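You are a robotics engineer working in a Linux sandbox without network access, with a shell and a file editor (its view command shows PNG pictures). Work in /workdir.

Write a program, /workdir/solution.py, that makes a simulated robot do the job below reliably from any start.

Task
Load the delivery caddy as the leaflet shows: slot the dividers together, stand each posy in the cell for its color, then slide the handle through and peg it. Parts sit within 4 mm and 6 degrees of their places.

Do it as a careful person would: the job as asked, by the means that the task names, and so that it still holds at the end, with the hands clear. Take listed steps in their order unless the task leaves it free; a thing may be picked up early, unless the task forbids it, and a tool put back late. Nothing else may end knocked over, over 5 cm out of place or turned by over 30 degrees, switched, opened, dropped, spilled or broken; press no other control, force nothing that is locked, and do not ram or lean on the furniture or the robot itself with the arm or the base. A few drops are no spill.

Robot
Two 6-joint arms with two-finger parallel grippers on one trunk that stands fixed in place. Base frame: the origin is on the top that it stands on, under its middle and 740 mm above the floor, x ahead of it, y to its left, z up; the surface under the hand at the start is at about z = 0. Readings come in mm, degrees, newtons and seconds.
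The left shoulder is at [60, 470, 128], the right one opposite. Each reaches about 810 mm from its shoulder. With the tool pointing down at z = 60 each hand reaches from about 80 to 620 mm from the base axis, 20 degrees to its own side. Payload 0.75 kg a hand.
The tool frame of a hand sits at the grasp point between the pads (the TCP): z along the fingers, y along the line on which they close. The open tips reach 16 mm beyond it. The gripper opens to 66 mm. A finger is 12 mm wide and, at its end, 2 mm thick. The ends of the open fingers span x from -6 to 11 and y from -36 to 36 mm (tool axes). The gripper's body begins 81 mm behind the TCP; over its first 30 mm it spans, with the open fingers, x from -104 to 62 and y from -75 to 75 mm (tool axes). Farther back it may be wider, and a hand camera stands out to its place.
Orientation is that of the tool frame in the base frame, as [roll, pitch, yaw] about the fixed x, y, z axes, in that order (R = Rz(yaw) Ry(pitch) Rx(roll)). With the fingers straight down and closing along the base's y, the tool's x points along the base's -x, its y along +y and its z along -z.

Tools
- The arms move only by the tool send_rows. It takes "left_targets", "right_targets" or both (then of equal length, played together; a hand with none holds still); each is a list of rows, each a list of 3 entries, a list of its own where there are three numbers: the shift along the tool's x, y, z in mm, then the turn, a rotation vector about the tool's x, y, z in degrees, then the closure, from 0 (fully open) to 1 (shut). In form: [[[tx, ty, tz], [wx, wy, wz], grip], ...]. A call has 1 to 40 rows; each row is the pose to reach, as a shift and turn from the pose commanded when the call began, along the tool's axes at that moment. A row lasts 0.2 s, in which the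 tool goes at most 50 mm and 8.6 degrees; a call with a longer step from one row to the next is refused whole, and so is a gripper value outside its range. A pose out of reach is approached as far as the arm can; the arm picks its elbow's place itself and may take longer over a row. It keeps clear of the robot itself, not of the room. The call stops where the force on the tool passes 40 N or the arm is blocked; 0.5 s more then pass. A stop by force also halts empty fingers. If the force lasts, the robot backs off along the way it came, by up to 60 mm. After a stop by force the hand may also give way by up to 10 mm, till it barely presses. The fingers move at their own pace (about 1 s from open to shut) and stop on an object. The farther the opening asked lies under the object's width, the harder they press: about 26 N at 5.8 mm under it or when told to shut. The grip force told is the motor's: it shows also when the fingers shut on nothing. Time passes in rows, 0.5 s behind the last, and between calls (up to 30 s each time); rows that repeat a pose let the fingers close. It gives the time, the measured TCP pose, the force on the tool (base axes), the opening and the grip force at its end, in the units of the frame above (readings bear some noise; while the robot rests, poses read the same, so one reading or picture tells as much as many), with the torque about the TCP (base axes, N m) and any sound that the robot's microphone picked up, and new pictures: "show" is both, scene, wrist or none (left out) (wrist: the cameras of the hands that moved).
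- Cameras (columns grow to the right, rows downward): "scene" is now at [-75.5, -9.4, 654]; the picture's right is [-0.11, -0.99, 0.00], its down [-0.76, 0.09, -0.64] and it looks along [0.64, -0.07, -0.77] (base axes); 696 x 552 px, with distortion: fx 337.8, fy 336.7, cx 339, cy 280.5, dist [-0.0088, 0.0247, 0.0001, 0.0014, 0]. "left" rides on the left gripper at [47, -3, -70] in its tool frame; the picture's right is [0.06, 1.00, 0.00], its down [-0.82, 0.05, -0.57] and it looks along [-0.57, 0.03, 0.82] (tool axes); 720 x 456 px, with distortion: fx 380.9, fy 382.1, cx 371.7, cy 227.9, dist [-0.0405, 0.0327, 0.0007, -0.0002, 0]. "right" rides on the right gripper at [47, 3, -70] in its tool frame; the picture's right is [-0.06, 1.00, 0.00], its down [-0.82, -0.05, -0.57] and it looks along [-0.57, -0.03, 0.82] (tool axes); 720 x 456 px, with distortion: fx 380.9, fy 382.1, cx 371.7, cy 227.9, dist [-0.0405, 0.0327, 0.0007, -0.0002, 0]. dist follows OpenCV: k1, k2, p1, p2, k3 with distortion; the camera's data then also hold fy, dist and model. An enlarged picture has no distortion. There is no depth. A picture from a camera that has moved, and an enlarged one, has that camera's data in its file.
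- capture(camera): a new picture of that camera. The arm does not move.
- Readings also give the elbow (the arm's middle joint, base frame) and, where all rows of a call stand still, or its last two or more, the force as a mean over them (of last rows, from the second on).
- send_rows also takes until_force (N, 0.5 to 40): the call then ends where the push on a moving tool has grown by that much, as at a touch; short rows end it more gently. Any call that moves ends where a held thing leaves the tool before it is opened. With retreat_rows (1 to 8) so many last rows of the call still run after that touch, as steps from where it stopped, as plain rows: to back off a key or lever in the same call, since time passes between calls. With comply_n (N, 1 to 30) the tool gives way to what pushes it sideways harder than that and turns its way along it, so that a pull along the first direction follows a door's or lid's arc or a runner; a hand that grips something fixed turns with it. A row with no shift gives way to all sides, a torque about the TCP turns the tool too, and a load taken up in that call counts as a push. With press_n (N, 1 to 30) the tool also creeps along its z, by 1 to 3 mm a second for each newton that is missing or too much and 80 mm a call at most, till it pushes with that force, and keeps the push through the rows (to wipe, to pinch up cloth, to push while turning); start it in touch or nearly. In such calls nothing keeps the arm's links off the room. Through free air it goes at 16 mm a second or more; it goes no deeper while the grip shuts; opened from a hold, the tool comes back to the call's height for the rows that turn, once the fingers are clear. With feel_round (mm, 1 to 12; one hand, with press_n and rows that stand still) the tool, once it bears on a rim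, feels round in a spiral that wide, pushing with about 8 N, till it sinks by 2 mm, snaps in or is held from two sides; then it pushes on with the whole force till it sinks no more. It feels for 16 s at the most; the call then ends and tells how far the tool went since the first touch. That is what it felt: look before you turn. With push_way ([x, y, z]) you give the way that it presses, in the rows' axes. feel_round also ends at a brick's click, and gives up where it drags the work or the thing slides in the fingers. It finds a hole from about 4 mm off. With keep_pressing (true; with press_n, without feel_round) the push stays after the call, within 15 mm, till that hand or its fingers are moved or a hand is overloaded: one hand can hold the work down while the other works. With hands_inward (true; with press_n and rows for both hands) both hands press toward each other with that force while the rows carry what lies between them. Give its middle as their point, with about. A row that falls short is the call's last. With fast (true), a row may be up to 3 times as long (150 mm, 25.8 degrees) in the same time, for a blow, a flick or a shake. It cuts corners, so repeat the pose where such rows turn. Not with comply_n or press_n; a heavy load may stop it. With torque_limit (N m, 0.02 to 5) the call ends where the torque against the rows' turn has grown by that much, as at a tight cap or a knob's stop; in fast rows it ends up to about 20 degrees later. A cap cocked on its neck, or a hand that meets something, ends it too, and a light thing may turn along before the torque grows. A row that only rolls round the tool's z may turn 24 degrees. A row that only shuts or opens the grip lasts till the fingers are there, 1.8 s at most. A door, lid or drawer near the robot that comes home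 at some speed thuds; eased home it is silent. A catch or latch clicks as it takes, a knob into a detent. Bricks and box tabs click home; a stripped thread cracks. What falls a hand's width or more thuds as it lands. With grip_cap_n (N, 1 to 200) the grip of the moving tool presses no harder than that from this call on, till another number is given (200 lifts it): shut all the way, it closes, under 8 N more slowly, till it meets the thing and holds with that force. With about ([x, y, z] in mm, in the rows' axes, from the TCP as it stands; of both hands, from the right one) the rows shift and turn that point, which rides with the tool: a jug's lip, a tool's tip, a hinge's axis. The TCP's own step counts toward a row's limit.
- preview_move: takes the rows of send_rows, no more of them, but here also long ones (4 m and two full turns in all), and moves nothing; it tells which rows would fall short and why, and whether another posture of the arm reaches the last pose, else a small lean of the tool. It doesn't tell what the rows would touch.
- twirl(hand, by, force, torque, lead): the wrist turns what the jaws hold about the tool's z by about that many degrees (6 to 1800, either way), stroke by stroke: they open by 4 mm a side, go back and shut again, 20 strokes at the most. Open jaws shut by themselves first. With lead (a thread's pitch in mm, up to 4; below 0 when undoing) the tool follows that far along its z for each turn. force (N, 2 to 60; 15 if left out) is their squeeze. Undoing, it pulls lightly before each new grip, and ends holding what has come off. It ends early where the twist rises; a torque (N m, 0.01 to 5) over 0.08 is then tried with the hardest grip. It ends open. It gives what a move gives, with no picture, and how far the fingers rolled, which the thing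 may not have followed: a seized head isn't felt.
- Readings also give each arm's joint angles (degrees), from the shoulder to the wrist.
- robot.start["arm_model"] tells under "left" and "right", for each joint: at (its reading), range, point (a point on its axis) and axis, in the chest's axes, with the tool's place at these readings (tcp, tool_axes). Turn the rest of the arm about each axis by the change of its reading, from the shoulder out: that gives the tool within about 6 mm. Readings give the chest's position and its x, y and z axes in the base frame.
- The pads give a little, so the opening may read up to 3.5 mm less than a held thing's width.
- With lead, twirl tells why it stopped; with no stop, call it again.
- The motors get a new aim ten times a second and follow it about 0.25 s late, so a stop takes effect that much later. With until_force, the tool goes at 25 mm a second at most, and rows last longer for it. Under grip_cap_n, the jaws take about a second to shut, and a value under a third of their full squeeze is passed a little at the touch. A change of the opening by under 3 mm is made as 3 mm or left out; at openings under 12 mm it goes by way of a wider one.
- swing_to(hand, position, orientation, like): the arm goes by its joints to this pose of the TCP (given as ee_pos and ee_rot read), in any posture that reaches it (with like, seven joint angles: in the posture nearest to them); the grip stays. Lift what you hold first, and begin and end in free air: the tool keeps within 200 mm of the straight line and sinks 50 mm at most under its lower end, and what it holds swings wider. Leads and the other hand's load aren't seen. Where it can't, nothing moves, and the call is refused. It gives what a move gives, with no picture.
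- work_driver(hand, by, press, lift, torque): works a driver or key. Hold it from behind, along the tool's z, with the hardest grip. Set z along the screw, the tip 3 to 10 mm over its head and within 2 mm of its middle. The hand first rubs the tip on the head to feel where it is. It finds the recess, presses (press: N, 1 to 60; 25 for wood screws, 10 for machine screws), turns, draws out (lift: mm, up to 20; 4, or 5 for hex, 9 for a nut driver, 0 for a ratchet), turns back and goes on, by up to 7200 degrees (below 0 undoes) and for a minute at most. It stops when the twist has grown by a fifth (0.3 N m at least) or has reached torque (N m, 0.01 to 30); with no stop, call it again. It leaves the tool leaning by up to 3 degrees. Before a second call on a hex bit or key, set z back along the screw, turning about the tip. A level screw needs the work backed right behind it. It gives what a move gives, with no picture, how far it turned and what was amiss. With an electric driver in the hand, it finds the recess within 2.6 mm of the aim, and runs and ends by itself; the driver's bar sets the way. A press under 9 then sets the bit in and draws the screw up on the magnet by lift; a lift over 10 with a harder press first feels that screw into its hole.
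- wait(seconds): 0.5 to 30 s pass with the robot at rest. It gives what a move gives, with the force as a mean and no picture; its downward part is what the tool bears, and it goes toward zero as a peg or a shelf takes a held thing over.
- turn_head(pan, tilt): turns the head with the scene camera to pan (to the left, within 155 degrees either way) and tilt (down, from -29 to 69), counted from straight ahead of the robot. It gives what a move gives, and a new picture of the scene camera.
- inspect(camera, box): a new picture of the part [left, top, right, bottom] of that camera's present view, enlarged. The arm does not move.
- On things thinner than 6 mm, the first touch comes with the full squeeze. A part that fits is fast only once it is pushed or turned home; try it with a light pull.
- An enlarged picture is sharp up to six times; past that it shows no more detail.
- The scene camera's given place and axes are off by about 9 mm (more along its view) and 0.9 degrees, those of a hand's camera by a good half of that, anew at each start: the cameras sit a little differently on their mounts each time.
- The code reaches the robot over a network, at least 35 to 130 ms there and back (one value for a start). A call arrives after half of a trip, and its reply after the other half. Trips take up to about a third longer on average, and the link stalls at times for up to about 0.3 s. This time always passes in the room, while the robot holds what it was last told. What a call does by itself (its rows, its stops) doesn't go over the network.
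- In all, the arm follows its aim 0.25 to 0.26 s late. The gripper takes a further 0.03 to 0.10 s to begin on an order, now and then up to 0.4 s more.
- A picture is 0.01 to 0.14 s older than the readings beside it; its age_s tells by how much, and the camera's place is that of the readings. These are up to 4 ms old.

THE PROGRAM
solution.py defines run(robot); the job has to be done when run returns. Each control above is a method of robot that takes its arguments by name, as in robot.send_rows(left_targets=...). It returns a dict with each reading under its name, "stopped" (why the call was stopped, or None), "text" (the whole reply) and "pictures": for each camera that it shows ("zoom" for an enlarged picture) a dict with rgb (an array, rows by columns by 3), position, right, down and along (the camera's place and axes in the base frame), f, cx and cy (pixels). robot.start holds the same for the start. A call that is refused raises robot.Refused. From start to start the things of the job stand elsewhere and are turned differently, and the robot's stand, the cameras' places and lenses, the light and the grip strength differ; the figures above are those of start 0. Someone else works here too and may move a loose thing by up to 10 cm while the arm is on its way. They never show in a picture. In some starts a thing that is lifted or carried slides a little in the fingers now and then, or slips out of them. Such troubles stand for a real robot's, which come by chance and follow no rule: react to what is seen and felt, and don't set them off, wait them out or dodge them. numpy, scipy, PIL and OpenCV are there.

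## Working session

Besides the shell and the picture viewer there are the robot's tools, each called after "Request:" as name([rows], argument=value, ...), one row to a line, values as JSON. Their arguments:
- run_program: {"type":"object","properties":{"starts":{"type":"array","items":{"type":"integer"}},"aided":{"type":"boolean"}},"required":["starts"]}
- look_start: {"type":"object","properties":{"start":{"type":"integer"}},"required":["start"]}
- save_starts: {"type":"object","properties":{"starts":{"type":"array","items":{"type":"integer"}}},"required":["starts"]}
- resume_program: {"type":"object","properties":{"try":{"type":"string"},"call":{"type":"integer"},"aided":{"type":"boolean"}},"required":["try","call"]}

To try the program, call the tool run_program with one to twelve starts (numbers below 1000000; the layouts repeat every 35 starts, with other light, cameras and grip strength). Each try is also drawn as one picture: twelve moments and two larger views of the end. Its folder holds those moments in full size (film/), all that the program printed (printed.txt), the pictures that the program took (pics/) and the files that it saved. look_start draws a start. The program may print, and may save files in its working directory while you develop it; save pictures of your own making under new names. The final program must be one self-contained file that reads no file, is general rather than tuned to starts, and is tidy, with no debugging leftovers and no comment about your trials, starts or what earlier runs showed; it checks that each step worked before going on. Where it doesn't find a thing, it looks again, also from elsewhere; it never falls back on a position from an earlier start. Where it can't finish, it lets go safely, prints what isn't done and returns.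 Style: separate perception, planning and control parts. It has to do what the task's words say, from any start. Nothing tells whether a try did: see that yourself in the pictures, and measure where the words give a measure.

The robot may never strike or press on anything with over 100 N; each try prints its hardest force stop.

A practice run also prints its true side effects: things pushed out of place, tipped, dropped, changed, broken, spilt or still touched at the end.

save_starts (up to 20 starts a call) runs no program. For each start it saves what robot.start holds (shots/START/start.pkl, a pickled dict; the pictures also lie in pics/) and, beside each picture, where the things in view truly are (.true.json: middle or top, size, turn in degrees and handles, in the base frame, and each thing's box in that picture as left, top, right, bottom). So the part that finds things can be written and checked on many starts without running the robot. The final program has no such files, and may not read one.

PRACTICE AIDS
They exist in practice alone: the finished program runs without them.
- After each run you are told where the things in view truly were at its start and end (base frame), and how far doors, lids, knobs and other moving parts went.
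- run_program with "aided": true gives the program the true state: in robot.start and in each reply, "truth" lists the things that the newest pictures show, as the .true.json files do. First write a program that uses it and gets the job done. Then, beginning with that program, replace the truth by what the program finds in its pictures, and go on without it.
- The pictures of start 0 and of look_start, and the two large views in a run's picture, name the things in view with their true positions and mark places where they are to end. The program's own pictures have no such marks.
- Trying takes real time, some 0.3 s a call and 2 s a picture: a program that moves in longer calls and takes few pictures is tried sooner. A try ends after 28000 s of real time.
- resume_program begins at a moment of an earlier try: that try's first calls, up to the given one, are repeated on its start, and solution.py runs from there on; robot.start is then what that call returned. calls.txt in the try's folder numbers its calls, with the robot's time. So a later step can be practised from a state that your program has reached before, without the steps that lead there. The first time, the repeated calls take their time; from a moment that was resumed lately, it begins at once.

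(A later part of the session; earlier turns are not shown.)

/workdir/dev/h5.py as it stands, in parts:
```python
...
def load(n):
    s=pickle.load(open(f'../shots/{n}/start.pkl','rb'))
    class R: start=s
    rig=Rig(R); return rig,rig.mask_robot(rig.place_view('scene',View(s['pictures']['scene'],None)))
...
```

Request:
run_program(starts=[425,429,47,49,52,55,58,60,62,64,66,69], aided=true)

```text
start 425: the program ran to its end; ended at 866 s after 652 calls; force stops 0; side effects: none; picture: runs/029_start425/film.png
truly, at the start (base frame, mm): delivery caddy middle [320.0, 158.0, 87.0], turned -88.0 degrees; long divider middle [394.0, 468.0, 28.0], turned -5.0 degrees; short divider middle [315.0, 440.0, 28.0], turned -5.0 degrees; short divider middle [465.0, 425.0, 28.0], turned -5.0 degrees; short divider middle [387.0, 397.0, 28.0], turned -5.0 degrees; table posy middle [454.0, -192.0, 62.0], turned -5.0 degrees; table posy middle [129.0, -5.0, 62.0], turned -104.0 degrees; table posy middle [473.0, 157.0, 62.0], turned -98.0 degrees; table posy middle [87.0, 104.0, 62.0], turned 127.0 degrees; table posy middle [127.0, -203.0, 62.0], turned 143.0 degrees; table posy middle [374.0, -84.0, 62.0], turned 180.0 degrees; table posy middle [249.0, -191.0, 62.0], turned -157.0 degrees; table posy middle [449.0, 2.0, 62.0], turned 16.0 degrees; handle bar middle [199.0, 104.0, 9.0], turned -92.0 degrees; handle peg middle [178.0, 402.0, 8.0], turned 7.0 degrees; handle peg middle [151.0, 352.0, 8.0], turned 98.0 degrees
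truly, at the end (base frame, mm): delivery caddy middle [319.0, 159.0, 87.0], turned -88.0 degrees; long divider middle [318.0, 159.0, 32.0], turned -88.0 degrees; short divider middle [318.0, 159.0, 32.0], turned 2.0 degrees; short divider middle [316.0, 222.0, 32.0], turned 2.0 degrees; short divider middle [321.0, 95.0, 32.0], turned 2.0 degrees; table posy middle [284.0, 255.0, 72.0], turned 86.0 degrees; table posy middle [350.0, 129.0, 72.0], turned -102.0 degrees; table posy middle [289.0, 125.0, 72.0], turned -17.0 degrees; table posy middle [346.0, 254.0, 72.0], turned -151.0 degrees; table posy middle [291.0, 62.0, 72.0], turned -176.0 degrees; table posy middle [350.0, 190.0, 72.0], turned -139.0 degrees; table posy middle [286.0, 188.0, 72.0], turned -77.0 degrees; table posy middle [354.0, 65.0, 72.0], turned -8.0 degrees; handle bar middle [319.0, 159.0, 151.0], turned 92.0 degrees; handle peg middle [312.0, 304.0, 157.0], turned 18.0 degrees; handle peg middle [109.0, 318.0, 8.0], turned 101.0 degrees
9 setbacks; Not done: the right peg done 652 301 1498 (0.9, 828)

start 429: the program ran to its end; ended at 824 s after 585 calls; force stops 0; side effects: none; picture: runs/029_start429/film.png
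truly, at the start (base frame, mm): delivery caddy middle [328.0, 26.0, 87.0], turned -86.0 degrees; long divider middle [452.0, 367.0, 28.0], turned -13.0 degrees; short divider middle [371.0, 349.0, 28.0], turned -13.0 degrees; short divider middle [517.0, 314.0, 28.0], turned -13.0 degrees; short divider middle [435.0, 297.0, 28.0], turned -13.0 degrees; table posy middle [558.0, -386.0, 62.0], turned -117.0 degrees; table posy middle [466.0, -76.0, 62.0], turned 37.0 degrees; table posy middle [377.0, -194.0, 62.0], turned -114.0 degrees; table posy middle [104.0, 7.0, 62.0], turned -96.0 degrees; table posy middle [211.0, -195.0, 62.0], turned -171.0 degrees; table posy middle [470.0, -167.0, 62.0], turned -103.0 degrees; table posy middle [330.0, -332.0, 62.0], turned 40.0 degrees; table posy middle [143.0, -94.0, 62.0], turned -144.0 degrees; handle bar middle [214.0, 30.0, 9.0], turned -92.0 degrees; handle peg middle [485.0, 211.0, 8.0], turned 140.0 degrees; handle peg middle [310.0, 207.0, 8.0], turned -166.0 degrees
truly, at the end (base frame, mm): delivery caddy middle [328.0, 26.0, 87.0], turned -86.0 degrees; long divider middle [329.0, 26.0, 32.0], turned -86.0 degrees; short divider middle [333.0, -38.0, 32.0], turned 4.0 degrees; short divider middle [325.0, 90.0, 32.0], turned 4.0 degrees; short divider middle [329.0, 26.0, 32.0], turned 4.0 degrees; table posy middle [358.0, 62.0, 72.0], turned -43.0 degrees; table posy middle [296.0, 57.0, 72.0], turned 12.0 degrees; table posy middle [299.0, -7.0, 72.0], turned -110.0 degrees; table posy middle [303.0, -73.0, 72.0], turned -16.0 degrees; table posy middle [354.0, 123.0, 72.0], turned 172.0 degrees; table posy middle [292.0, 119.0, 72.0], turned -119.0 degrees; table posy middle [362.0, -3.0, 72.0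], turned 74.0 degrees; table posy middle [367.0, -66.0, 72.0], turned -109.0 degrees; handle bar middle [329.0, 27.0, 151.0], turned -86.0 degrees; handle peg middle [338.0, -118.0, 157.0], turned -160.0 degrees; handle peg middle [319.0, 171.0, 157.0], turned 19.0 degrees
0 setbacks; The caddy is loaded. done 585 237 1353 (0.9, 412)

start 47: the program ran to its end; ended at 823 s after 550 calls; force stops 0; side effects: none; picture: runs/029_start47/film.png
truly, at the start (base frame, mm): delivery caddy middle [303.0, 1.0, 87.0], turned -103.0 degrees; long divider middle [376.0, 293.0, 28.0], turned -5.0 degrees; short divider middle [298.0, 264.0, 28.0], turned -5.0 degrees; short divider middle [448.0, 252.0, 28.0], turned -5.0 degrees; short divider middle [370.0, 222.0, 28.0], turned -5.0 degrees; table posy middle [108.0, -176.0, 62.0], turned 86.0 degrees; table posy middle [242.0, -212.0, 62.0], turned 44.0 degrees; table posy middle [372.0, -311.0, 62.0], turned 88.0 degrees; table posy middle [139.0, -291.0, 62.0], turned -45.0 degrees; table posy middle [279.0, -355.0, 62.0], turned 122.0 degrees; table posy middle [511.0, -301.0, 62.0], turned -145.0 degrees; table posy middle [485.0, -421.0, 62.0], turned 96.0 degrees; table posy middle [-1.0, -322.0, 62.0], turned 170.0 degrees; handle bar middle [179.0, -33.0, 9.0], turned -90.0 degrees; handle peg middle [124.0, 83.0, 8.0], turned -146.0 degrees; handle peg middle [125.0, 336.0, 8.0], turned -153.0 degrees
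truly, at the end (base frame, mm): delivery caddy middle [303.0, 1.0, 87.0], turned -103.0 degrees; long divider middle [303.0, 1.0, 32.0], turned 77.0 degrees; short divider middle [289.0, -61.0, 32.0], turned -13.0 degrees; short divider middle [316.0, 63.0, 32.0], turned -13.0 degrees; short divider middle [302.0, 0.0, 32.0], turned -13.0 degrees; table posy middle [341.0, 25.0, 72.0], turned 119.0 degrees; table posy middle [327.0, -37.0, 72.0], turned 27.0 degrees; table posy middle [311.0, -98.0, 72.0], turned 84.0 degrees; table posy middle [354.0, 86.0, 72.0], turned -92.0 degrees; table posy middle [251.0, -83.0, 72.0], turned 126.0 degrees; table posy middle [294.0, 99.0, 72.0], turned -78.0 degrees; table posy middle [280.0, 39.0, 72.0], turned 168.0 degrees; table posy middle [266.0, -22.0, 72.0], turned -63.0 degrees; handle bar middle [303.0, 0.0, 151.0], turned -103.0 degrees; handle peg middle [336.0, 141.0, 157.0], turned -10.0 degrees; handle peg middle [270.0, -141.0, 157.0], turned 153.0 degrees
0 setbacks; The caddy is loaded. done 550 231 1392 (0.91, 824)

start 49: the program ran to its end; ended at 788 s after 545 calls; force stops 0; side effects: none; picture: runs/029_start49/film.png
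truly, at the start (base frame, mm): delivery caddy middle [343.0, 122.0, 87.0], turned 95.0 degrees; long divider middle [413.0, 405.0, 28.0], turned 0.0 degrees; short divider middle [338.0, 369.0, 28.0], turned 0.0 degrees; short divider middle [488.0, 369.0, 28.0], turned 0.0 degrees; short divider middle [413.0, 333.0, 28.0], turned 0.0 degrees; table posy middle [442.0, -265.0, 62.0], turned -172.0 degrees; table posy middle [451.0, -70.0, 62.0], turned 104.0 degrees; table posy middle [539.0, -240.0, 62.0], turned 61.0 degrees; table posy middle [110.0, -62.0, 62.0], turned 69.0 degrees; table posy middle [174.0, -214.0, 62.0], turned 167.0 degrees; table posy middle [477.0, 25.0, 62.0], turned -3.0 degrees; table posy middle [437.0, -146.0, 62.0], turned 4.0 degrees; table posy middle [284.0, -111.0, 62.0], turned 20.0 degrees; handle bar middle [219.0, 103.0, 9.0], turned 91.0 degrees; handle peg middle [163.0, 316.0, 8.0], turned -137.0 degrees; handle peg middle [139.0, 217.0, 8.0], turned 10.0 degrees
truly, at the end (base frame, mm): delivery caddy middle [343.0, 122.0, 87.0], turned 95.0 degrees; long divider middle [342.0, 122.0, 32.0], turned -85.0 degrees; short divider middle [337.0, 185.0, 32.0], turned 5.0 degrees; short divider middle [348.0, 59.0, 32.0], turned 5.0 degrees; short divider middle [343.0, 123.0, 32.0], turned 5.0 degrees; table posy middle [304.0, 213.0, 72.0], turned -117.0 degrees; table posy middle [309.0, 151.0, 72.0], turned 79.0 degrees; table posy middle [314.0, 89.0, 72.0], turned 78.0 degrees; table posy middle [320.0, 26.0, 72.0], turned 134.0 degrees; table posy middle [367.0, 218.0, 72.0], turned -67.0 degrees; table posy middle [372.0, 156.0, 72.0], turned 82.0 degrees; table posy middle [377.0, 93.0, 72.0], turned 9.0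 degrees; table posy middle [383.0, 31.0, 72.0], turned -34.0 degrees; handle bar middle [344.0, 121.0, 151.0], turned 95.0 degrees; handle peg middle [356.0, -24.0, 157.0], turned 65.0 degrees; handle peg middle [331.0, 266.0, 157.0], turned -10.0 degrees
1 setbacks; The caddy is loaded. done 545 235 1282 (0.88, 331)

start 52: the program ran to its end; ended at 938 s after 629 calls; force stops 0; side effects: none; picture: runs/029_start52/film.png
truly, at the start (base frame, mm): delivery caddy middle [319.0, 1.0, 87.0], turned -87.0 degrees; long divider middle [350.0, 281.0, 28.0], turned 0.0 degrees; short divider middle [275.0, 245.0, 28.0], turned 0.0 degrees; short divider middle [425.0, 245.0, 28.0], turned 0.0 degrees; short divider middle [350.0, 209.0, 28.0], turned 0.0 degrees; table posy middle [227.0, -358.0, 62.0], turned -71.0 degrees; table posy middle [116.0, -9.0, 62.0], turned -96.0 degrees; table posy middle [405.0, -337.0, 62.0], turned 89.0 degrees; table posy middle [242.0, -186.0, 62.0], turned -176.0 degrees; table posy middle [115.0, -243.0, 62.0], turned 175.0 degrees; table posy middle [347.0, -204.0, 62.0], turned -51.0 degrees; table posy middle [131.0, -331.0, 62.0], turned -91.0 degrees; table posy middle [579.0, -295.0, 62.0], turned 42.0 degrees; handle bar middle [182.0, -33.0, 9.0], turned -88.0 degrees; handle peg middle [100.0, 310.0, 8.0], turned 168.0 degrees; handle peg middle [227.0, 332.0, 8.0], turned 6.0 degrees
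truly, at the end (base frame, mm): delivery caddy middle [318.0, 2.0, 87.0], turned -87.0 degrees; long divider middle [318.0, 2.0, 32.0], turned -87.0 degrees; short divider middle [321.0, -61.0, 32.0], turned 3.0 degrees; short divider middle [319.0, 2.0, 32.0], turned 3.0 degrees; short divider middle [316.0, 65.0, 32.0], turned 3.0 degrees; table posy middle [283.0, 96.0, 72.0], turned -128.0 degrees; table posy middle [351.0, -28.0, 72.0], turned -114.0 degrees; table posy middle [353.0, -91.0, 72.0], turned 62.0 degrees; table posy middle [346.0, 98.0, 72.0], turned -174.0 degrees; table posy middle [290.0, -94.0, 72.0], turned -162.0 degrees; table posy middle [349.0, 35.0, 72.0], turned -39.0 degrees; table posy middle [284.0, 32.0, 72.0], turned 131.0 degrees; table posy middle [289.0, -31.0, 72.0], turned 44.0 degrees; handle bar middle [318.0, 0.0, 151.0], turned -87.0 degrees; handle peg middle [325.0, -145.0, 157.0], turned -161.0 degrees; handle peg middle [310.0, 145.0, 157.0], turned -12.0 degrees
1 setbacks; The caddy is loaded. done 629 249 1437 (0.91, 405)

start 55: the program ran to its end; ended at 800 s after 558 calls; force stops 0; side effects: none; picture: runs/029_start55/film.png
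truly, at the start (base frame, mm): delivery caddy middle [384.0, 67.0, 87.0], turned -95.0 degrees; long divider middle [400.0, 364.0, 28.0], turned -12.0 degrees; short divider middle [320.0, 344.0, 28.0], turned -12.0 degrees; short divider middle [467.0, 314.0, 28.0], turned -12.0 degrees; short divider middle [386.0, 294.0, 28.0], turned -12.0 degrees; table posy middle [103.0, -124.0, 62.0], turned 124.0 degrees; table posy middle [449.0, -315.0, 62.0], turned 6.0 degrees; table posy middle [299.0, -348.0, 62.0], turned 87.0 degrees; table posy middle [100.0, 7.0, 62.0], turned -42.0 degrees; table posy middle [299.0, -272.0, 62.0], turned -161.0 degrees; table posy middle [415.0, -231.0, 62.0], turned 103.0 degrees; table posy middle [33.0, -215.0, 62.0], turned 57.0 degrees; table posy middle [305.0, -176.0, 62.0], turned 36.0 degrees; handle bar middle [189.0, -49.0, 9.0], turned 84.0 degrees; handle peg middle [177.0, 179.0, 8.0], turned 169.0 degrees; handle peg middle [115.0, 185.0, 8.0], turned 80.0 degrees
truly, at the end (base frame, mm): delivery caddy middle [383.0, 67.0, 87.0], turned -95.0 degrees; long divider middle [383.0, 67.0, 32.0], turned -95.0 degrees; short divider middle [388.0, 131.0, 32.0], turned -5.0 degrees; short divider middle [383.0, 68.0, 32.0], turned -5.0 degrees; short divider middle [377.0, 4.0, 32.0], turned -5.0 degrees; table posy middle [418.0, 96.0, 72.0], turned 88.0 degrees; table posy middle [354.0, 102.0, 72.0], turned 111.0 degrees; table posy middle [349.0, 38.0, 72.0], turned 123.0 degrees; table posy middle [423.0, 158.0, 72.0], turned -127.0 degrees; table posy middle [344.0, -26.0, 72.0], turned -166.0 degrees; table posy middle [360.0, 164.0, 72.0], turned -172.0 degrees; table posy middle [413.0, 33.0, 72.0],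 turned -176.0 degrees; table posy middle [407.0, -29.0, 72.0], turned 21.0 degrees; handle bar middle [384.0, 66.0, 151.0], turned 85.0 degrees; handle peg middle [371.0, -78.0, 157.0], turned 130.0 degrees; handle peg middle [397.0, 211.0, 157.0], turned -4.0 degrees
0 setbacks; The caddy is loaded. done 558 225 1297 (0.91, 347)

start 58: the program ran to its end; ended at 763 s after 542 calls; force stops 0; side effects: none; picture: runs/029_start58/film.png
truly, at the start (base frame, mm): delivery caddy middle [333.0, 80.0, 87.0], turned -96.0 degrees; long divider middle [384.0, 420.0, 28.0], turned 2.0 degrees; short divider middle [310.0, 381.0, 28.0], turned 2.0 degrees; short divider middle [460.0, 387.0, 28.0], turned 2.0 degrees; short divider middle [387.0, 348.0, 28.0], turned 2.0 degrees; table posy middle [129.0, -39.0, 62.0], turned -17.0 degrees; table posy middle [316.0, -186.0, 62.0], turned 125.0 degrees; table posy middle [399.0, -232.0, 62.0], turned 3.0 degrees; table posy middle [478.0, -77.0, 62.0], turned -167.0 degrees; table posy middle [224.0, -197.0, 62.0], turned -64.0 degrees; table posy middle [509.0, -220.0, 62.0], turned -57.0 degrees; table posy middle [399.0, -147.0, 62.0], turned 89.0 degrees; table posy middle [75.0, -218.0, 62.0], turned 30.0 degrees; handle bar middle [201.0, 76.0, 9.0], turned -89.0 degrees; handle peg middle [137.0, 51.0, 8.0], turned 123.0 degrees; handle peg middle [145.0, 100.0, 8.0], turned -40.0 degrees
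truly, at the end (base frame, mm): delivery caddy middle [333.0, 80.0, 87.0], turned -96.0 degrees; long divider middle [333.0, 80.0, 32.0], turned 84.0 degrees; short divider middle [333.0, 81.0, 32.0], turned -6.0 degrees; short divider middle [340.0, 143.0, 32.0], turned -6.0 degrees; short divider middle [326.0, 17.0, 32.0], turned -6.0 degrees; table posy middle [366.0, 110.0, 72.0], turned -33.0 degrees; table posy middle [360.0, 44.0, 72.0], turned 159.0 degrees; table posy middle [299.0, 52.0, 72.0], turned 16.0 degrees; table posy middle [292.0, -11.0, 72.0], turned -164.0 degrees; table posy middle [375.0, 170.0, 72.0], turned 38.0 degrees; table posy middle [311.0, 179.0, 72.0], turned 43.0 degrees; table posy middle [305.0, 114.0, 72.0], turned 112.0 degrees; table posy middle [355.0, -16.0, 72.0], turned 23.0 degrees; handle bar middle [333.0, 79.0, 151.0], turned -96.0 degrees; handle peg middle [317.0, -65.0, 157.0], turned -171.0 degrees; handle peg middle [349.0, 224.0, 157.0], turned -2.0 degrees
0 setbacks; The caddy is loaded. done 542 219 1297 (0.96, 405)

start 60: the program ran to its end; ended at 764 s after 534 calls; force stops 0; side effects: none; picture: runs/029_start60/film.png
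truly, at the start (base frame, mm): delivery caddy middle [336.0, 51.0, 87.0], turned -85.0 degrees; long divider middle [431.0, 373.0, 28.0], turned -14.0 degrees; short divider middle [350.0, 357.0, 28.0], turned -14.0 degrees; short divider middle [495.0, 320.0, 28.0], turned -14.0 degrees; short divider middle [413.0, 303.0, 28.0], turned -14.0 degrees; table posy middle [96.0, -272.0, 62.0], turned 27.0 degrees; table posy middle [312.0, -151.0, 62.0], turned -115.0 degrees; table posy middle [619.0, -297.0, 62.0], turned -30.0 degrees; table posy middle [213.0, -287.0, 62.0], turned -78.0 degrees; table posy middle [120.0, -171.0, 62.0], turned -50.0 degrees; table posy middle [454.0, -288.0, 62.0], turned -86.0 degrees; table posy middle [466.0, -197.0, 62.0], turned -9.0 degrees; table posy middle [334.0, -325.0, 62.0], turned -82.0 degrees; handle bar middle [220.0, 30.0, 9.0], turned -90.0 degrees; handle peg middle [176.0, 44.0, 8.0], turned 87.0 degrees; handle peg middle [86.0, 228.0, 8.0], turned 3.0 degrees
truly, at the end (base frame, mm): delivery caddy middle [336.0, 51.0, 87.0], turned -85.0 degrees; long divider middle [336.0, 51.0, 32.0], turned -85.0 degrees; short divider middle [336.0, 51.0, 32.0], turned 5.0 degrees; short divider middle [330.0, 114.0, 32.0], turned 5.0 degrees; short divider middle [342.0, -12.0, 32.0], turned 5.0 degrees; table posy middle [298.0, 142.0, 72.0], turned 111.0 degrees; table posy middle [371.0, 23.0, 72.0], turned -110.0 degrees; table posy middle [377.0, -39.0, 72.0], turned -51.0 degrees; table posy middle [314.0, -45.0, 72.0], turned -81.0 degrees; table posy middle [359.0, 148.0, 72.0], turned -124.0 degrees; table posy middle [365.0, 85.0, 72.0], turned -39.0 degrees; table posy middle [303.0, 80.0, 72.0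], turned 31.0 degrees; table posy middle [308.0, 17.0, 72.0], turned -47.0 degrees; handle bar middle [337.0, 50.0, 151.0], turned -85.0 degrees; handle peg middle [349.0, -94.0, 157.0], turned -161.0 degrees; handle peg middle [323.0, 195.0, 157.0], turned 4.0 degrees
0 setbacks; The caddy is loaded. done 534 225 1216 (0.92, 791)

start 62: the program ran to its end; ended at 757 s after 559 calls; force stops 0; side effects: none; picture: runs/029_start62/film.png
truly, at the start (base frame, mm): delivery caddy middle [345.0, 30.0, 87.0], turned -90.0 degrees; long divider middle [422.0, 355.0, 28.0], turned 1.0 degrees; short divider middle [347.0, 318.0, 28.0], turned 1.0 degrees; short divider middle [497.0, 319.0, 28.0], turned 1.0 degrees; short divider middle [422.0, 283.0, 28.0], turned 1.0 degrees; table posy middle [395.0, -199.0, 62.0], turned -70.0 degrees; table posy middle [290.0, -272.0, 62.0], turned 0.0 degrees; table posy middle [528.0, -421.0, 62.0], turned -177.0 degrees; table posy middle [127.0, -76.0, 62.0], turned 167.0 degrees; table posy middle [291.0, -186.0, 62.0], turned -26.0 degrees; table posy middle [178.0, -187.0, 62.0], turned 74.0 degrees; table posy middle [468.0, -108.0, 62.0], turned 153.0 degrees; table posy middle [192.0, -295.0, 62.0], turned 134.0 degrees; handle bar middle [235.0, 51.0, 9.0], turned -87.0 degrees; handle peg middle [296.0, 203.0, 8.0], turned -117.0 degrees; handle peg middle [150.0, 63.0, 8.0], turned 35.0 degrees
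truly, at the end (base frame, mm): delivery caddy middle [346.0, 30.0, 87.0], turned -90.0 degrees; long divider middle [346.0, 30.0, 32.0], turned -90.0 degrees; short divider middle [345.0, -34.0, 32.0], turned 0.0 degrees; short divider middle [347.0, 93.0, 32.0], turned 0.0 degrees; short divider middle [346.0, 30.0, 32.0], turned 0.0 degrees; table posy middle [316.0, 124.0, 72.0], turned -90.0 degrees; table posy middle [377.0, 1.0, 72.0], turned 20.0 degrees; table posy middle [315.0, -1.0, 72.0], turned -105.0 degrees; table posy middle [377.0, 126.0, 72.0], turned -173.0 degrees; table posy middle [314.0, -63.0, 72.0], turned -47.0 degrees; table posy middle [377.0, 63.0, 72.0], turned 94.0 degrees; table posy middle [316.0, 63.0, 72.0], turned 134.0 degrees; table posy middle [377.0, -63.0, 72.0], turned 124.0 degrees; handle bar middle [345.0, 30.0, 151.0], turned -90.0 degrees; handle peg middle [346.0, -116.0, 157.0], turned -165.0 degrees; handle peg middle [345.0, 175.0, 157.0], turned 14.0 degrees
0 setbacks; The caddy is loaded. done 559 228 1221 (0.91, 779)

start 64: the program ran to its end; ended at 812 s after 582 calls; force stops 0; side effects: none; picture: runs/029_start64/film.png
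truly, at the start (base frame, mm): delivery caddy middle [367.0, 70.0, 87.0], turned 86.0 degrees; long divider middle [400.0, 331.0, 28.0], turned 0.0 degrees; short divider middle [325.0, 295.0, 28.0], turned 0.0 degrees; short divider middle [475.0, 295.0, 28.0], turned 0.0 degrees; short divider middle [400.0, 259.0, 28.0], turned 0.0 degrees; table posy middle [155.0, -174.0, 62.0], turned -166.0 degrees; table posy middle [289.0, -203.0, 62.0], turned -73.0 degrees; table posy middle [601.0, -300.0, 62.0], turned -37.0 degrees; table posy middle [203.0, -318.0, 62.0], turned 106.0 degrees; table posy middle [116.0, -56.0, 62.0], turned -8.0 degrees; table posy middle [380.0, -125.0, 62.0], turned -134.0 degrees; table posy middle [469.0, -307.0, 62.0], turned -170.0 degrees; table posy middle [397.0, -241.0, 62.0], turned 91.0 degrees; handle bar middle [204.0, 64.0, 9.0], turned -86.0 degrees; handle peg middle [116.0, 42.0, 8.0], turned -167.0 degrees; handle peg middle [332.0, 401.0, 8.0], turned 132.0 degrees
truly, at the end (base frame, mm): delivery caddy middle [368.0, 70.0, 87.0], turned 85.0 degrees; long divider middle [368.0, 70.0, 32.0], turned 85.0 degrees; short divider middle [362.0, 7.0, 32.0], turned -5.0 degrees; short divider middle [368.0, 70.0, 32.0], turned -5.0 degrees; short divider middle [373.0, 133.0, 32.0], turned -4.0 degrees; table posy middle [401.0, 99.0, 72.0], turned -150.0 degrees; table posy middle [396.0, 36.0, 72.0], turned -38.0 degrees; table posy middle [333.0, 41.0, 72.0], turned -32.0 degrees; table posy middle [329.0, -21.0, 72.0], turned 101.0 degrees; table posy middle [407.0, 163.0, 72.0], turned -14.0 degrees; table posy middle [344.0, 167.0, 72.0], turned -158.0 degrees; table posy middle [340.0, 103.0, 72.0], turned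 -127.0 degrees; table posy middle [391.0, -27.0, 72.0], turned 177.0 degrees; handle bar middle [368.0, 69.0, 151.0], turned -95.0 degrees; handle peg middle [355.0, -75.0, 157.0], turned -18.0 degrees; handle peg middle [380.0, 214.0, 157.0], turned -4.0 degrees
1 setbacks; The caddy is loaded. done 582 242 1397 (0.88, 358)

start 66: the program ran to its end; ended at 761 s after 554 calls; force stops 0; side effects: none; picture: runs/029_start66/film.png
truly, at the start (base frame, mm): delivery caddy middle [351.0, 44.0, 87.0], turned -90.0 degrees; long divider middle [412.0, 343.0, 28.0], turned 2.0 degrees; short divider middle [338.0, 304.0, 28.0], turned 2.0 degrees; short divider middle [488.0, 309.0, 28.0], turned 2.0 degrees; short divider middle [415.0, 271.0, 28.0], turned 2.0 degrees; table posy middle [583.0, -265.0, 62.0], turned 105.0 degrees; table posy middle [166.0, -163.0, 62.0], turned -91.0 degrees; table posy middle [366.0, -259.0, 62.0], turned -16.0 degrees; table posy middle [137.0, 184.0, 62.0], turned 1.0 degrees; table posy middle [433.0, -178.0, 62.0], turned 110.0 degrees; table posy middle [489.0, -328.0, 62.0], turned 14.0 degrees; table posy middle [165.0, 101.0, 62.0], turned -55.0 degrees; table posy middle [241.0, -340.0, 62.0], turned -178.0 degrees; handle bar middle [234.0, -67.0, 9.0], turned -89.0 degrees; handle peg middle [366.0, 404.0, 8.0], turned -96.0 degrees; handle peg middle [481.0, 202.0, 8.0], turned 152.0 degrees
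truly, at the end (base frame, mm): delivery caddy middle [351.0, 44.0, 87.0], turned -90.0 degrees; long divider middle [350.0, 44.0, 32.0], turned -90.0 degrees; short divider middle [351.0, -20.0, 32.0], turned 0.0 degrees; short divider middle [351.0, 107.0, 32.0], turned 0.0 degrees; short divider middle [351.0, 44.0, 32.0], turned 0.0 degrees; table posy middle [319.0, 139.0, 72.0], turned -176.0 degrees; table posy middle [320.0, 75.0, 72.0], turned -70.0 degrees; table posy middle [381.0, -49.0, 72.0], turned -36.0 degrees; table posy middle [380.0, 139.0, 72.0], turned 33.0 degrees; table posy middle [319.0, -50.0, 72.0], turned 62.0 degrees; table posy middle [382.0, 76.0, 72.0], turned 95.0 degrees; table posy middle [383.0, 13.0, 72.0], turned -45.0 degrees; table posy middle [320.0, 12.0, 72.0], turned -108.0 degrees; handle bar middle [351.0, 42.0, 151.0], turned -90.0 degrees; handle peg middle [351.0, 188.0, 157.0], turned 15.0 degrees; handle peg middle [351.0, -103.0, 157.0], turned 165.0 degrees
0 setbacks; The caddy is loaded. done 554 225 1229 (0.88, 724)

start 69: the program ran to its end; ended at 740 s after 539 calls; force stops 0; side effects: none; picture: runs/029_start69/film.png
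truly, at the start (base frame, mm): delivery caddy middle [343.0, 62.0, 87.0], turned -87.0 degrees; long divider middle [391.0, 344.0, 28.0], turned -5.0 degrees; short divider middle [313.0, 315.0, 28.0], turned -5.0 degrees; short divider middle [463.0, 302.0, 28.0], turned -5.0 degrees; short divider middle [385.0, 273.0, 28.0], turned -5.0 degrees; table posy middle [446.0, -284.0, 62.0], turned 42.0 degrees; table posy middle [432.0, -198.0, 62.0], turned 108.0 degrees; table posy middle [586.0, -313.0, 62.0], turned -106.0 degrees; table posy middle [113.0, 26.0, 62.0], turned -61.0 degrees; table posy middle [118.0, -233.0, 62.0], turned -5.0 degrees; table posy middle [475.0, -103.0, 62.0], turned 18.0 degrees; table posy middle [211.0, -232.0, 62.0], turned -61.0 degrees; table posy middle [306.0, -256.0, 62.0], turned -57.0 degrees; handle bar middle [176.0, 42.0, 9.0], turned -91.0 degrees; handle peg middle [218.0, 415.0, 8.0], turned 100.0 degrees; handle peg middle [140.0, 269.0, 8.0], turned 149.0 degrees
truly, at the end (base frame, mm): delivery caddy middle [343.0, 62.0, 87.0], turned -87.0 degrees; long divider middle [342.0, 62.0, 32.0], turned -87.0 degrees; short divider middle [339.0, 125.0, 32.0], turned 3.0 degrees; short divider middle [346.0, -2.0, 32.0], turned 3.0 degrees; short divider middle [342.0, 62.0, 32.0], turned 3.0 degrees; table posy middle [371.0, 96.0, 72.0], turned 85.0 degrees; table posy middle [378.0, 31.0, 72.0], turned -10.0 degrees; table posy middle [379.0, -31.0, 72.0], turned 137.0 degrees; table posy middle [369.0, 158.0, 72.0], turned -99.0 degrees; table posy middle [317.0, -34.0, 72.0], turned 37.0 degrees; table posy middle [305.0, 156.0, 72.0], turned 21.0 degrees; table posy middle [310.0, 92.0, 72.0], turned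 17.0 degrees; table posy middle [314.0, 29.0, 72.0], turned -24.0 degrees; handle bar middle [343.0, 61.0, 151.0], turned -87.0 degrees; handle peg middle [336.0, 207.0, 157.0], turned 4.0 degrees; handle peg middle [351.0, -83.0, 157.0], turned -102.0 degrees
0 setbacks; The caddy is loaded. done 539 225 1216 (0.9, 507)
```

```bash
cd /workdir; n=$(grep -n "== the handle" runs/029_start425/out.txt | head -1 | cut -d: -f1); tail -n +$n runs/029_start425/out.txt | cut -c1-210; for s in 49 52 64; do grep -B3 -A1 Setback runs/029_start$s/out.txt | cut -c1-200; done
```

```text
== the handle t 627.4 real 1125 call 447
   find peg block q0.86 n119 d [-0.3 -0.2  0.4  0.  -0.1 -0. ]  o 70
   find peg block q0.80 n47 d [-0.   0.1  0.6 -0.   0.  -0.1]  o 71
   grip 642.1 left [209.  364.6  37. ] F [0.6, -0.8, 5.0] o 33.5 17.8  
   find peg block q0.92 n171 d [-0.6 -0.5  0.3 -0.1  0.1  0.1]  o 72
  plan bar [199. 104.   9.] 2.1 Pick left lean 0 at -156 (0.3s) call 463
   find bar q0.96 n374 d [-0.1 -0.   0.3 -0.1 -0.1 -0. ]  o 73
   find bar q0.83 n52 d [ 0.   0.   0.1 -0.   0.  -0. ]  o 74
   grip 668.9 left [192.  -50.7  19.5] F [0.2, -0.9, 7.4] o 17.5 33.5  
   TEXT time_s: 670.8 | left_ee_pos: [193.7, -55.4, 56.3] | left_ee_rot: [177.5, -0.2, 85.3] | left_wrist_force: [0.1, -1.9, 0.7] | left_moment: [0.09, 0.07, -0.02] | left_opening: 0.0 | left_grasp_force: 26.3 
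   !! call 472 send_rows stopped in row 3 (left hand): the held thing left the tool; the commanded pose is now the measured one | []
Setback: the bar slipped out of the left hand.
   RECOVER False call 473
   update 4 lost [] moved [('bar', [199.0, 103.0, 9.0])]
== the handle t 675.1 real 1196 call 483
  plan bar [199. 103.   9.] 2.1 Pick left lean 0 at -156 (0.2s) call 483
   find bar q0.97 n379 d [-0.1 -0.3  0.2  0.  -0.1  0. ]  o 75
   find bar q0.88 n56 d [ 0.1  0.   0.2 -0.   0.  -0. ]  o 76
   grip 691.6 left [192.8 -52.   19.5] F [0.7, -2.0, 7.4] o 17.5 33.4  
  plan bar [200. 104.  46.] 2.3 Insert left  (0.0s) call 493
   find bar q0.97 n692 d [ 1.   0.5 -0.2  0.2 -0.2 -0.1]  o 77
   stage [ 0.1  0.3  0.1 -0.1  0.2 -0.3] F [3.3, 3.5, -0.4] o 17.5
   stage [-0.6 -0.5 -0.2  0.1  0.1  0. ] F [3.7, 2.8, -0.1] o 17.5
   find bar q0.95 n661 d [-0.2 -0.1  0.2  0.1 -0.   0. ]  o 78
   stage [-0.2  0.1 -0.2  0.1  0.   0.1] F [3.2, 1.0, -1.1] o 17.5
   stage [-1.3 -0.5  1.1  0.   0.2 -0. ] F [3.7, 0.7, -0.7] o 17.5
   stage [-1.8  0.7  0.3  0.   0.1  0. ] F [-4.6, 0.1, -2.6] o 17.5
   find bar q0.93 n690 d [ 0.3 -0.  -0.1 -0.1 -0.6  0.3]  o 79
   stage [-0.3  0.6  0.8 -0.1 -0.   0.1] F [3.6, -1.7, 0.4] o 17.5
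   stage [-0.4  0.7  0.8 -0.2 -0.   0.2] F [-3.6, 1.8, -3.1] o 17.5
   stage [1.4 0.2 0.6 0.3 0.  0. ] F [-3.6, 1.4, -1.2] o 17.5
   find bar q0.97 n620 d [-0.5 -0.3  0.3 -0.1 -0.2 -0. ]  o 80
   stage [ 1.1 -0.5  0.1  0.2  0.1  0.1] F [4.2, -2.9, 0.7] o 17.5
   stage [ 0.6 -0.4 -0.5  0.1  0.  -0.2] F [-2.5, 2.7, -2.3] o 17.5
   find bar q0.95 n689 d [-0.2 -0.7 -0.5 -0.1 -0.  -0.2]  o 81
   seat the handle True [ 0.6 -0.2 -0.5] mid [ 0.6 -0.2 -0.5] tilt 0.1
== the left peg t 733.1 real 1272 call 527
  plan peg [182. 399.   8.] 2.3 Pick left lean 70 at -10 (0.7s) call 527
  plan peg [158. 353.   8.] 3.6 Pick left lean 80 at -11 (1.0s) call 527
   find peg q0.97 n156 d [-1.6 -0.1  0.  -0.  -0.   0.3]  o 82
   find peg q0.97 n137 d [-0.  0. -0.  0.  0. -0.]  o 83
   TEXT time_s: 750.4 | left_ee_pos: [182.1, 379.5, 23.8] | left_ee_rot: [178.9, -20.4, 93.8] | left_wrist_force: [0.2, -0.7, 1.1] | left_moment: [0.11, 0.04, 0.01] | left_opening: 29.5 | left_grasp_force: 0.0 
Setback: the left arm stopped: out of reach.
   RECOVER False call 537
   update 7 lost [] moved []
== the left peg t 756.3 real 1310 call 545
  plan peg [181. 399.   8.] 3.5 Pick left lean 60 at -12 (1.2s) call 545
  plan peg [158. 353.   8.] 4.0 Pick left lean 90 at -12 (0.8s) call 545
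   find peg q0.94 n131 d [ 0.  -0.1  0.1  0.   0.   0. ]  o 84
   find peg q0.94 n124 d [-0.   0.1 -0.1  0.   0.   0. ]  o 85
   grip 776.5 left [182.1 384.8  20.2] F [0.7, -1.6, 1.3] o 14.5 19.6  
  plan peg [180. 399.  30.] 1.3 Insert left  (0.0s) call 554
   find peg q0.93 n272 d [-0.2  0.2  0.5 -0.2 -0.2 -0.2]  o 86
   stage [-0.8 -0.4 -0.9 -0.2 -0.  -0. ] F [0.8, 0.3, 3.2] o 14.5
   stage [ 0.5  0.7 -0.6 -0.2 -0.   0.1] F [1.1, 0.5, 2.8] o 14.5
   find peg q0.97 n192 d [-0.4  0.3 -0.2 -0.1 -0.1 -0. ]  o 87
   stage [-0.2  0.7  0.3  0.1  0.1 -0. ] F [-3.8, 0.3, -0.3] o 14.5
   stage [ 0.1 -1.   0.1  0.1  0.1 -0.1] F [-0.3, 1.0, 2.5] o 14.5
   find bar q0.95 n693 d [ 0.2  1.4 -0.2  0.1 -0.1  0.1]  o 88
   seat the handle True [-0.7 -0.  -0.8] mid [-0.7 -0.  -0.8] tilt 0.1
   find peg q0.94 n136 d [-0.6 -0.6 -0.2 -0.1 -0.3 -0. ]  o 89
   seat the left peg True [ 0.5 -0.3 -0.3] mid [ 0.5 -0.3 -0.3] tilt 0.3
== the right peg t 800.0 real 1363 call 573
  plan peg [158. 353.   8.] 4.6 Pick left lean 70 at -10 (11.9s) call 573
   find peg q0.87 n170 d [-40.3 -31.   -5.3   0.   -0.1   3.4]  o 90
   TEXT time_s: 821.0 | left_ee_pos: [134.0, 325.7, 17.8] | left_ee_rot: [179.8, -18.5, -172.9] | left_wrist_force: [1.5, -1.1, 3.5] | left_moment: [0.06, 0.12, -0.08] | left_opening: 28.5 | left_grasp_force: 0
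Setback: the left arm stopped: out of reach.
   RECOVER False call 582
   update 10 lost [] moved []
== the right peg t 826.9 real 1406 call 590
  plan peg [117. 322.   3.] inf NoneType None  (0.2s) call 590
Setback: no way was found to bring the peg to its place.
   RECOVER True call 590
   update 13 lost [] moved []
   update 14 lost [] moved []
== the right peg t 844.6 real 1437 call 608
  plan peg [117. 322.   3.] inf NoneType None  (0.1s) call 608
Setback: no way was found to bring the peg to its place.
   RECOVER False call 608
   update 17 lost [] moved []
== the right peg t 844.6 real 1448 call 616
  plan peg [117. 322.   3.] inf NoneType None  (0.1s) call 616
Setback: no way was found to bring the peg to its place.
   RECOVER True call 616
   update 20 lost [] moved []
   update 21 lost [] moved []
== the right peg t 844.6 real 1468 call 630
  plan peg [117. 322.   3.] inf NoneType None  (0.1s) call 630
Setback: no way was found to bring the peg to its place.
   RECOVER False call 630
   update 24 lost [] moved []
== the right peg t 844.6 real 1478 call 638
  plan peg [117. 322.   3.] inf NoneType None  (0.1s) call 638
Setback: no way was found to bring the peg to its place.
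   RECOVER True call 638
   update 27 lost [] moved []
   update 28 lost [] moved []
== the right peg t 844.6 real 1498 call 652
  plan peg [117. 322.   3.] inf NoneType None  (0.1s) call 652
Setback: no way was found to bring the peg to its place.
Giving up: too many setbacks.
Not done: the right peg
done 652 301 1498 (0.9, 828)
   find peg q1.00 n82 d [-0.1  0.2 -0.6 -0.  -0.7  0. ]  o 85
  plan peg [176.   1.   7.] 1.0 Pick right lean 80 at -11 (3.0s) call 500
   NOT FOUND peg [(0.16, 44), (0.06, 11)] call 504 o 86 
Setback: the peg is not where it was expected.
   RECOVER False call 504
   update 10 lost ['yellow posy'] moved []
   update 11 lost ['yellow posy'] moved []
   update 12 lost ['yellow posy'] moved []
Setback: a part is nowhere to be seen.
   RECOVER False call 430
   find peg q0.98 n160 d [ 0.2  0.2 -0.5 -0.1 -0.   0.1]  o 87
   find peg q0.99 n141 d [ 0.   0.1 -0.2 -0.  -0.   0. ]  o 88
   grip 718.3 right [112.9  60.1  16.1] F [-0.7, -3.7, 3.2] o 0.0 0.1  
Setback: the fingers missed the peg.
   RECOVER False call 524
```

View /workdir/runs/029_start425/film.png

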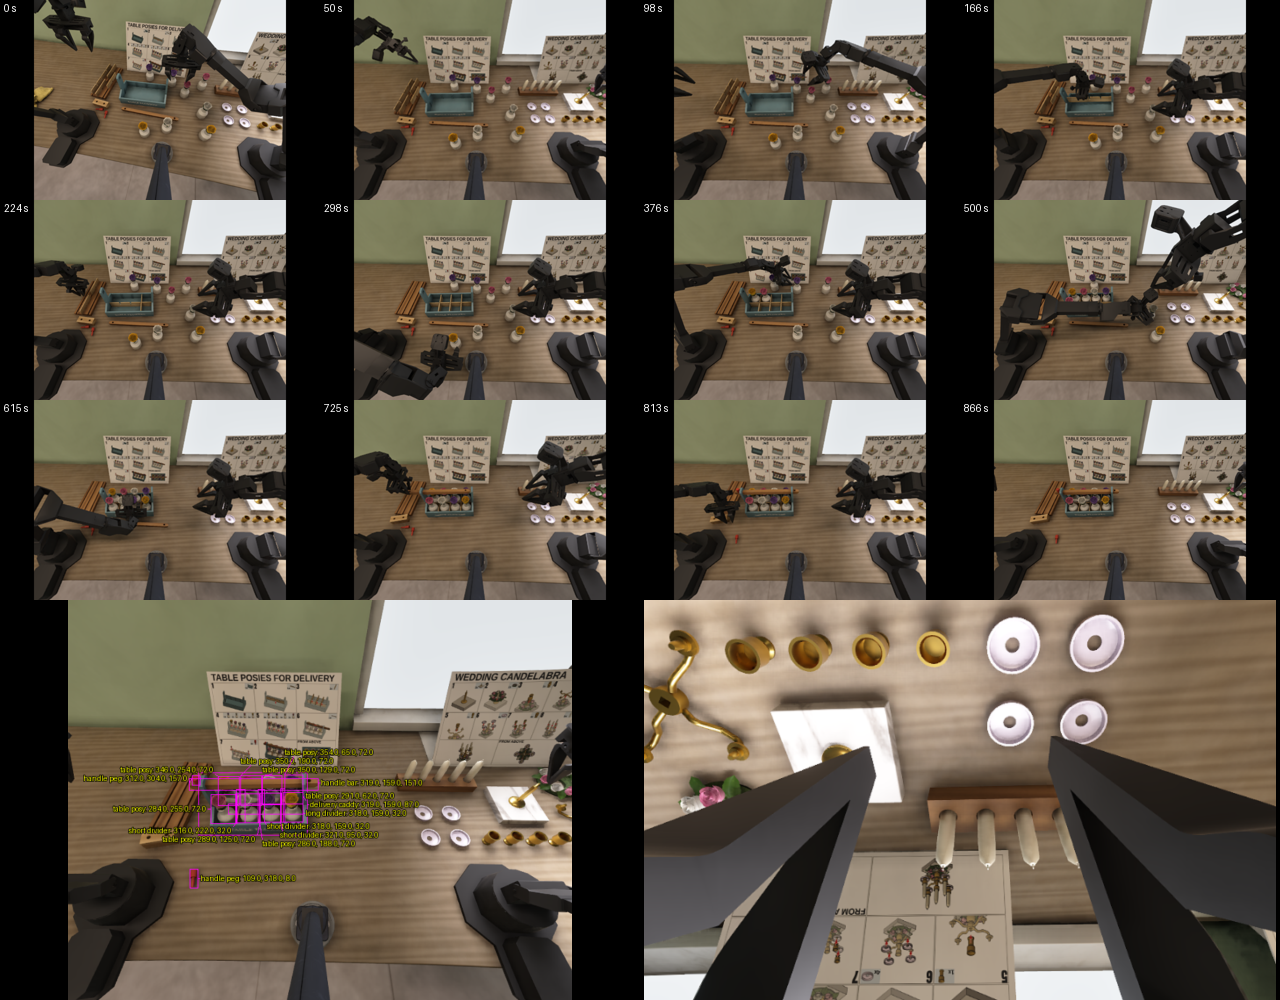

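```bash
cd /workdir; grep TEXT runs/029_start425/out.txt | tail -2 | cut -c1-1200; cat dev/trace.py; python3 - <<'EOF'
import pickle
T=pickle.load(open('/workdir/runs/029_start425/truths.pkl','rb')); last=None
for k,t,tr,ee in T:
    if k>=527:
        s=[x['centre'] for x in tr if 'peg' in x['name'] and x['centre'][2]<12 and x['centre'][1]<370]
        if s and s!=last: print(k,t,s,ee); last=s
EOF
sed -n 572,584p runs/029_start425/calls.txt | cut -c1-150
```

```text
   TEXT time_s: 750.4 | left_ee_pos: [182.1, 379.5, 23.8] | left_ee_rot: [178.9, -20.4, 93.8] | left_wrist_force: [0.2, -0.7, 1.1] | left_moment: [0.11, 0.04, 0.01] | left_opening: 29.5 | left_grasp_force: 0.0 | left_joint angles: [52.5, -10.9, 0.0, 149.0, -14.2, 59.4, -24.9] | left_elbow: [61.0, 469.1, 434.1] | left hand out of reach, approached as far as the arm can: row 11 (row 11: the arm would meet the robot's body; s
   TEXT time_s: 821.0 | left_ee_pos: [134.0, 325.7, 17.8] | left_ee_rot: [179.8, -18.5, -172.9] | left_wrist_force: [1.5, -1.1, 3.5] | left_moment: [0.06, 0.12, -0.08] | left_opening: 28.5 | left_grasp_force: 0.0 | left_joint angles: [45.1, -11.7, 0.0, 150.8, 17.9, 54.0, 39.8] | left_elbow: [57.9, 471.9, 433.9] | left hand out of reach, approached as far as the arm can: row 10 (row 10: the arm would meet the robot's body; 
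LOG=[]; TRUTHS=[]
def wrap(cls,name,before=None,after=None):
    f=getattr(cls,name)
    def g(self,*a,**k):
        b=before(self,*a,**k) if before else None
        r=f(self,*a,**k)
        if after: after(self,r,b,*a,**k)
        return r
    setattr(cls,name,g)
TR={'t':None,'calls':0,'pics':0}
def _call(self,r,b,name,**k):
    TR['calls']+=1; TR['pics']+=len(r.get('pictures') or {})
    if r.get('truth'): TR['t']=r['truth']; TRUTHS.append((TR['calls'],r.get('time_s'),r['truth'],[self.readings[h+'_ee_pos'] for h in HANDS]))
    if r.get('stopped') or 'out of reach' in r.get('text',''): print('   TEXT',r['text'][:400].replace('\n',' | '))
    if r.get('stopped') or r.get('sound') or 'sound' in r.get('text','') : print('   !! call',TR['calls'],name,r.get('stopped'),'|',[l for l in r['text'].split('\n') if 'sound' in l or 'heard' in l])
wrap(Rig,'call',after=_call)
def true_of(thing): return ''
_find=Scene.find
FITS=[]; _locate=locate
def locate(*a,**k): FITS.append(_locate(*a,**k)); return FITS[-1]
def find(self,views,thing,spread,pivot=None,*a,**k):
    t0=time.time(); P=thing.pose
    FITS.clear()
    if not _find(self,views,thing,spread,pivot,*a,**k):
        if k.get('tries')!=[(1,0)]: print('   NOT FOUND',thing,[(round(float(f.quality),2),f.count) for f in FITS],'call',TR['calls'],'o',overlay(views,thing.shape,P,self.others(thing),'lost'),true_of(thing))
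        return False
    f=next(f for f in FITS if f.pose is thing.pose)
    if thing.kind=='caddy': TR['cq']=min(TR.get('cq',(1,0)),(round(float(f.quality),2),f.count))
    pv=shift(P[:3,3]) if pivot is None else pivot; d=twist_of(inv(pv)@f.pose@inv(P)@pv)
    if thing.kind!='caddy' or norm(d)>1:
        print(f'   find {thing} q{f.quality:.2f} n{f.count} d',d.round(1),true_of(Thing(thing.kind,f.pose)),'o',overlay(views,thing.shape,f.pose,self.others(thing),thing.kind[:4]))
    return True
Scene.find=find
def _plan(self,r,t0,thing,ways,*a):
    m=r[1]; print(f'  plan {thing} {thing.position.round(0)} {r[0]:.1f}',type(m).__name__,m and m.arm.hand,f'lean {angle_between(m.grip[:3,2],-Z):.0f} at {m.grip[0,3]:.0f}' if isinstance(m,Pick) else '',f'({time.time()-t0:.1f}s) call',TR['calls'])
wrap(Planner,'next_move',lambda *a:time.time(),_plan)
wrap(Arm,'set_opening',after=lambda s,r,b,o,**k:o==0 and say(s,'   grip'))
def _fb(self,path,*a,**k): return self.q,self.load.copy(),self.wander.copy()
wrap(Arm,'follow',_fb,lambda s,r,b,path,rest=0,learn=True:LOG.append((s.hand,*b,np.array(path),s.q,learn,str(s.held))))
def note(self,r,b,arm,stage,way):
    r=self.rig.readings; h=arm.hand
    print('   stage',twist_of(inv(self.scene.caddy.pose@stage.pose)@arm.held.pose).round(1),'F',r[h+'_wrist_force'],'o',r[h+'_opening'])
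wrap(Job,'advance',after=note)
wrap(Arm,'wiggle',lambda s,p,w,r:print('   WIGGLE',s.held,r,'lag',round((p-s.pose)[:3,3]@w,1),'call',TR['calls']))
wrap(Job,'place',lambda s,st:print('==',st.name,'t',s.rig.readings['time_s'],'real',round(time.time()-TR['t0']),'call',TR['calls']))
wrap(Job,'recover',lambda s,thoroughly:print('   RECOVER',thoroughly,'call',TR['calls']))
wrap(Scene,'check_seat',after=lambda s,r,b,v,t,st:print('   seat',st.name,r,(inv(st.seat)@t.seat)[:3,3].round(1),'mid',(apply(inv(st.seat)@t.seat,(t.shape.low+t.shape.high)/2)-(t.shape.low+t.shape.high)/2).round(1),'tilt',round(angle_between(t.seat[:3,2],Z),1)))
wrap(Calibration,'add',after=lambda s,r,b,*a:len(s.sightings)==7 and print('calib',s.model.errors.round(1),norm(s.misfits(),axis=1).round(1)))
def _upd(s,r,b,searches):
    for view in [x.view for x in searches]: TR['u']=TR.get('u',0)+1; TR['u']<40 and save_view(view,'pano.pkl' if TR['u']==1 else f"view{TR['u']}.pkl",truth=TR['t'])
    print('   update',TR['u'],'lost',[str(t) for t in s.kit if t.pose is None],'moved',[(str(t),t.position.round(0).tolist()) for t,p in zip(s.kit,b) if TR['u']>1 and t.pose is not None and (p is None or norm(p[:3,3]-t.position)>6)])
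wrap(Scene,'seek',lambda s,*a,**k:[t.pose for t in s.kit],_upd)
def _state(s,*a):
    d=dict(kit=[(t.pose,t.seat,t.carrier and s.scene.kit.index(t.carrier)) for t in s.scene.kit],placed={k:s.scene.kit.index(t) for k,t in s.placed.items()},mount=s.rig.scene_mount,
      arms=[dict(errors=a.model.errors,cam=a.model.nominal_camera,held=a.held and s.scene.kit.index(a.held),**{k:getattr(a,k) for k in 'command closure load wander hold in_step'.split()}) for a in s.arms])
    STATES[TR['calls']]=d; pickle.dump((STATES,s.scene.clutter.field.astype(np.float16)),open('states.pkl','wb'))
STATES={}
_init=Job.__init__
def init(s,robot): _init(s,robot); TR['job']=s
Job.__init__=init
wrap(Planner,'next_move',lambda *a:TR.get('live') and _state(TR['job']))
wrap(Job,'recover',lambda s,thoroughly:_state(s))
def restore(job,folder,call):
    S,field=pickle.load(open(f'/workdir/runs/{folder}/states.pkl','rb')); d=S[call]; sc=job.scene
    for t,(p,s,c) in zip(sc.kit,d['kit']): t.pose,t.seat,t.carrier=p,s,None if c is None else sc.kit[c]
    job.placed={k:sc.kit[i] for k,i in d['placed'].items()}; job.rig.scene_mount=d['mount']; sc.clutter.field=field.astype(float); sc.surveyed=True
    for a,e in zip(job.arms,d['arms']):
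        e=dict(e); a.model.nominal_camera=e.pop('cam'); a.model.set_errors(e.pop('errors')); h=e.pop('held'); a.held=None if h is None else sc.kit[h]; a.__dict__.update(e)
_run=run
def run(robot):
    out=sys.stdout; sys.stdout=open('out.txt','w',buffering=1); TR['t0']=time.time(); TR['live']=1
    try: _run(robot)
    except Exception: traceback.print_exc(file=sys.stdout)
    pickle.dump(LOG,open('log.pkl','wb')); pickle.dump(TRUTHS,open('truths.pkl','wb')); print('done',TR['calls'],TR['pics'],round(time.time()-TR['t0']),TR.get('cq'))
    sys.stdout=out; L=open('out.txt').read().split('\n'); print(sum('Setback:' in l for l in L),'setbacks;',L[-3][:100],L[-2])
def truth_things(tr):
    cols=iter(FRONT_ROW+BACK_ROW)
    T=[Thing(KIND[t['name']],truth_pose(t),next(cols) if t['name']=='table posy' else None) for t in tr]
    return T+[Thing('rack',T[1].pose@shift(0,-36,-6))]
527 None [[151.0, 352.0, 8.0]] [[314.9, 314.3, 218.6], [170.2, -170.0, 332.0]]
547 768.8 [[109.0, 318.0, 8.0]] [[186.9, 354.1, 67.8], [162.3, -146.5, 286.9]]
572 800.3 s inspect
573 800.4 s inspect
574 813.1 s send_rows
575 813.2 s inspect
576 813.4 s inspect
577 813.9 s capture
578 818.4 s send_rows
579 821.0 s send_rows
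580 822.2 s wait
581 823.3 s send_rows
582 826.9 s send_rows
583 827.1 s capture
584 827.2 s capture
```

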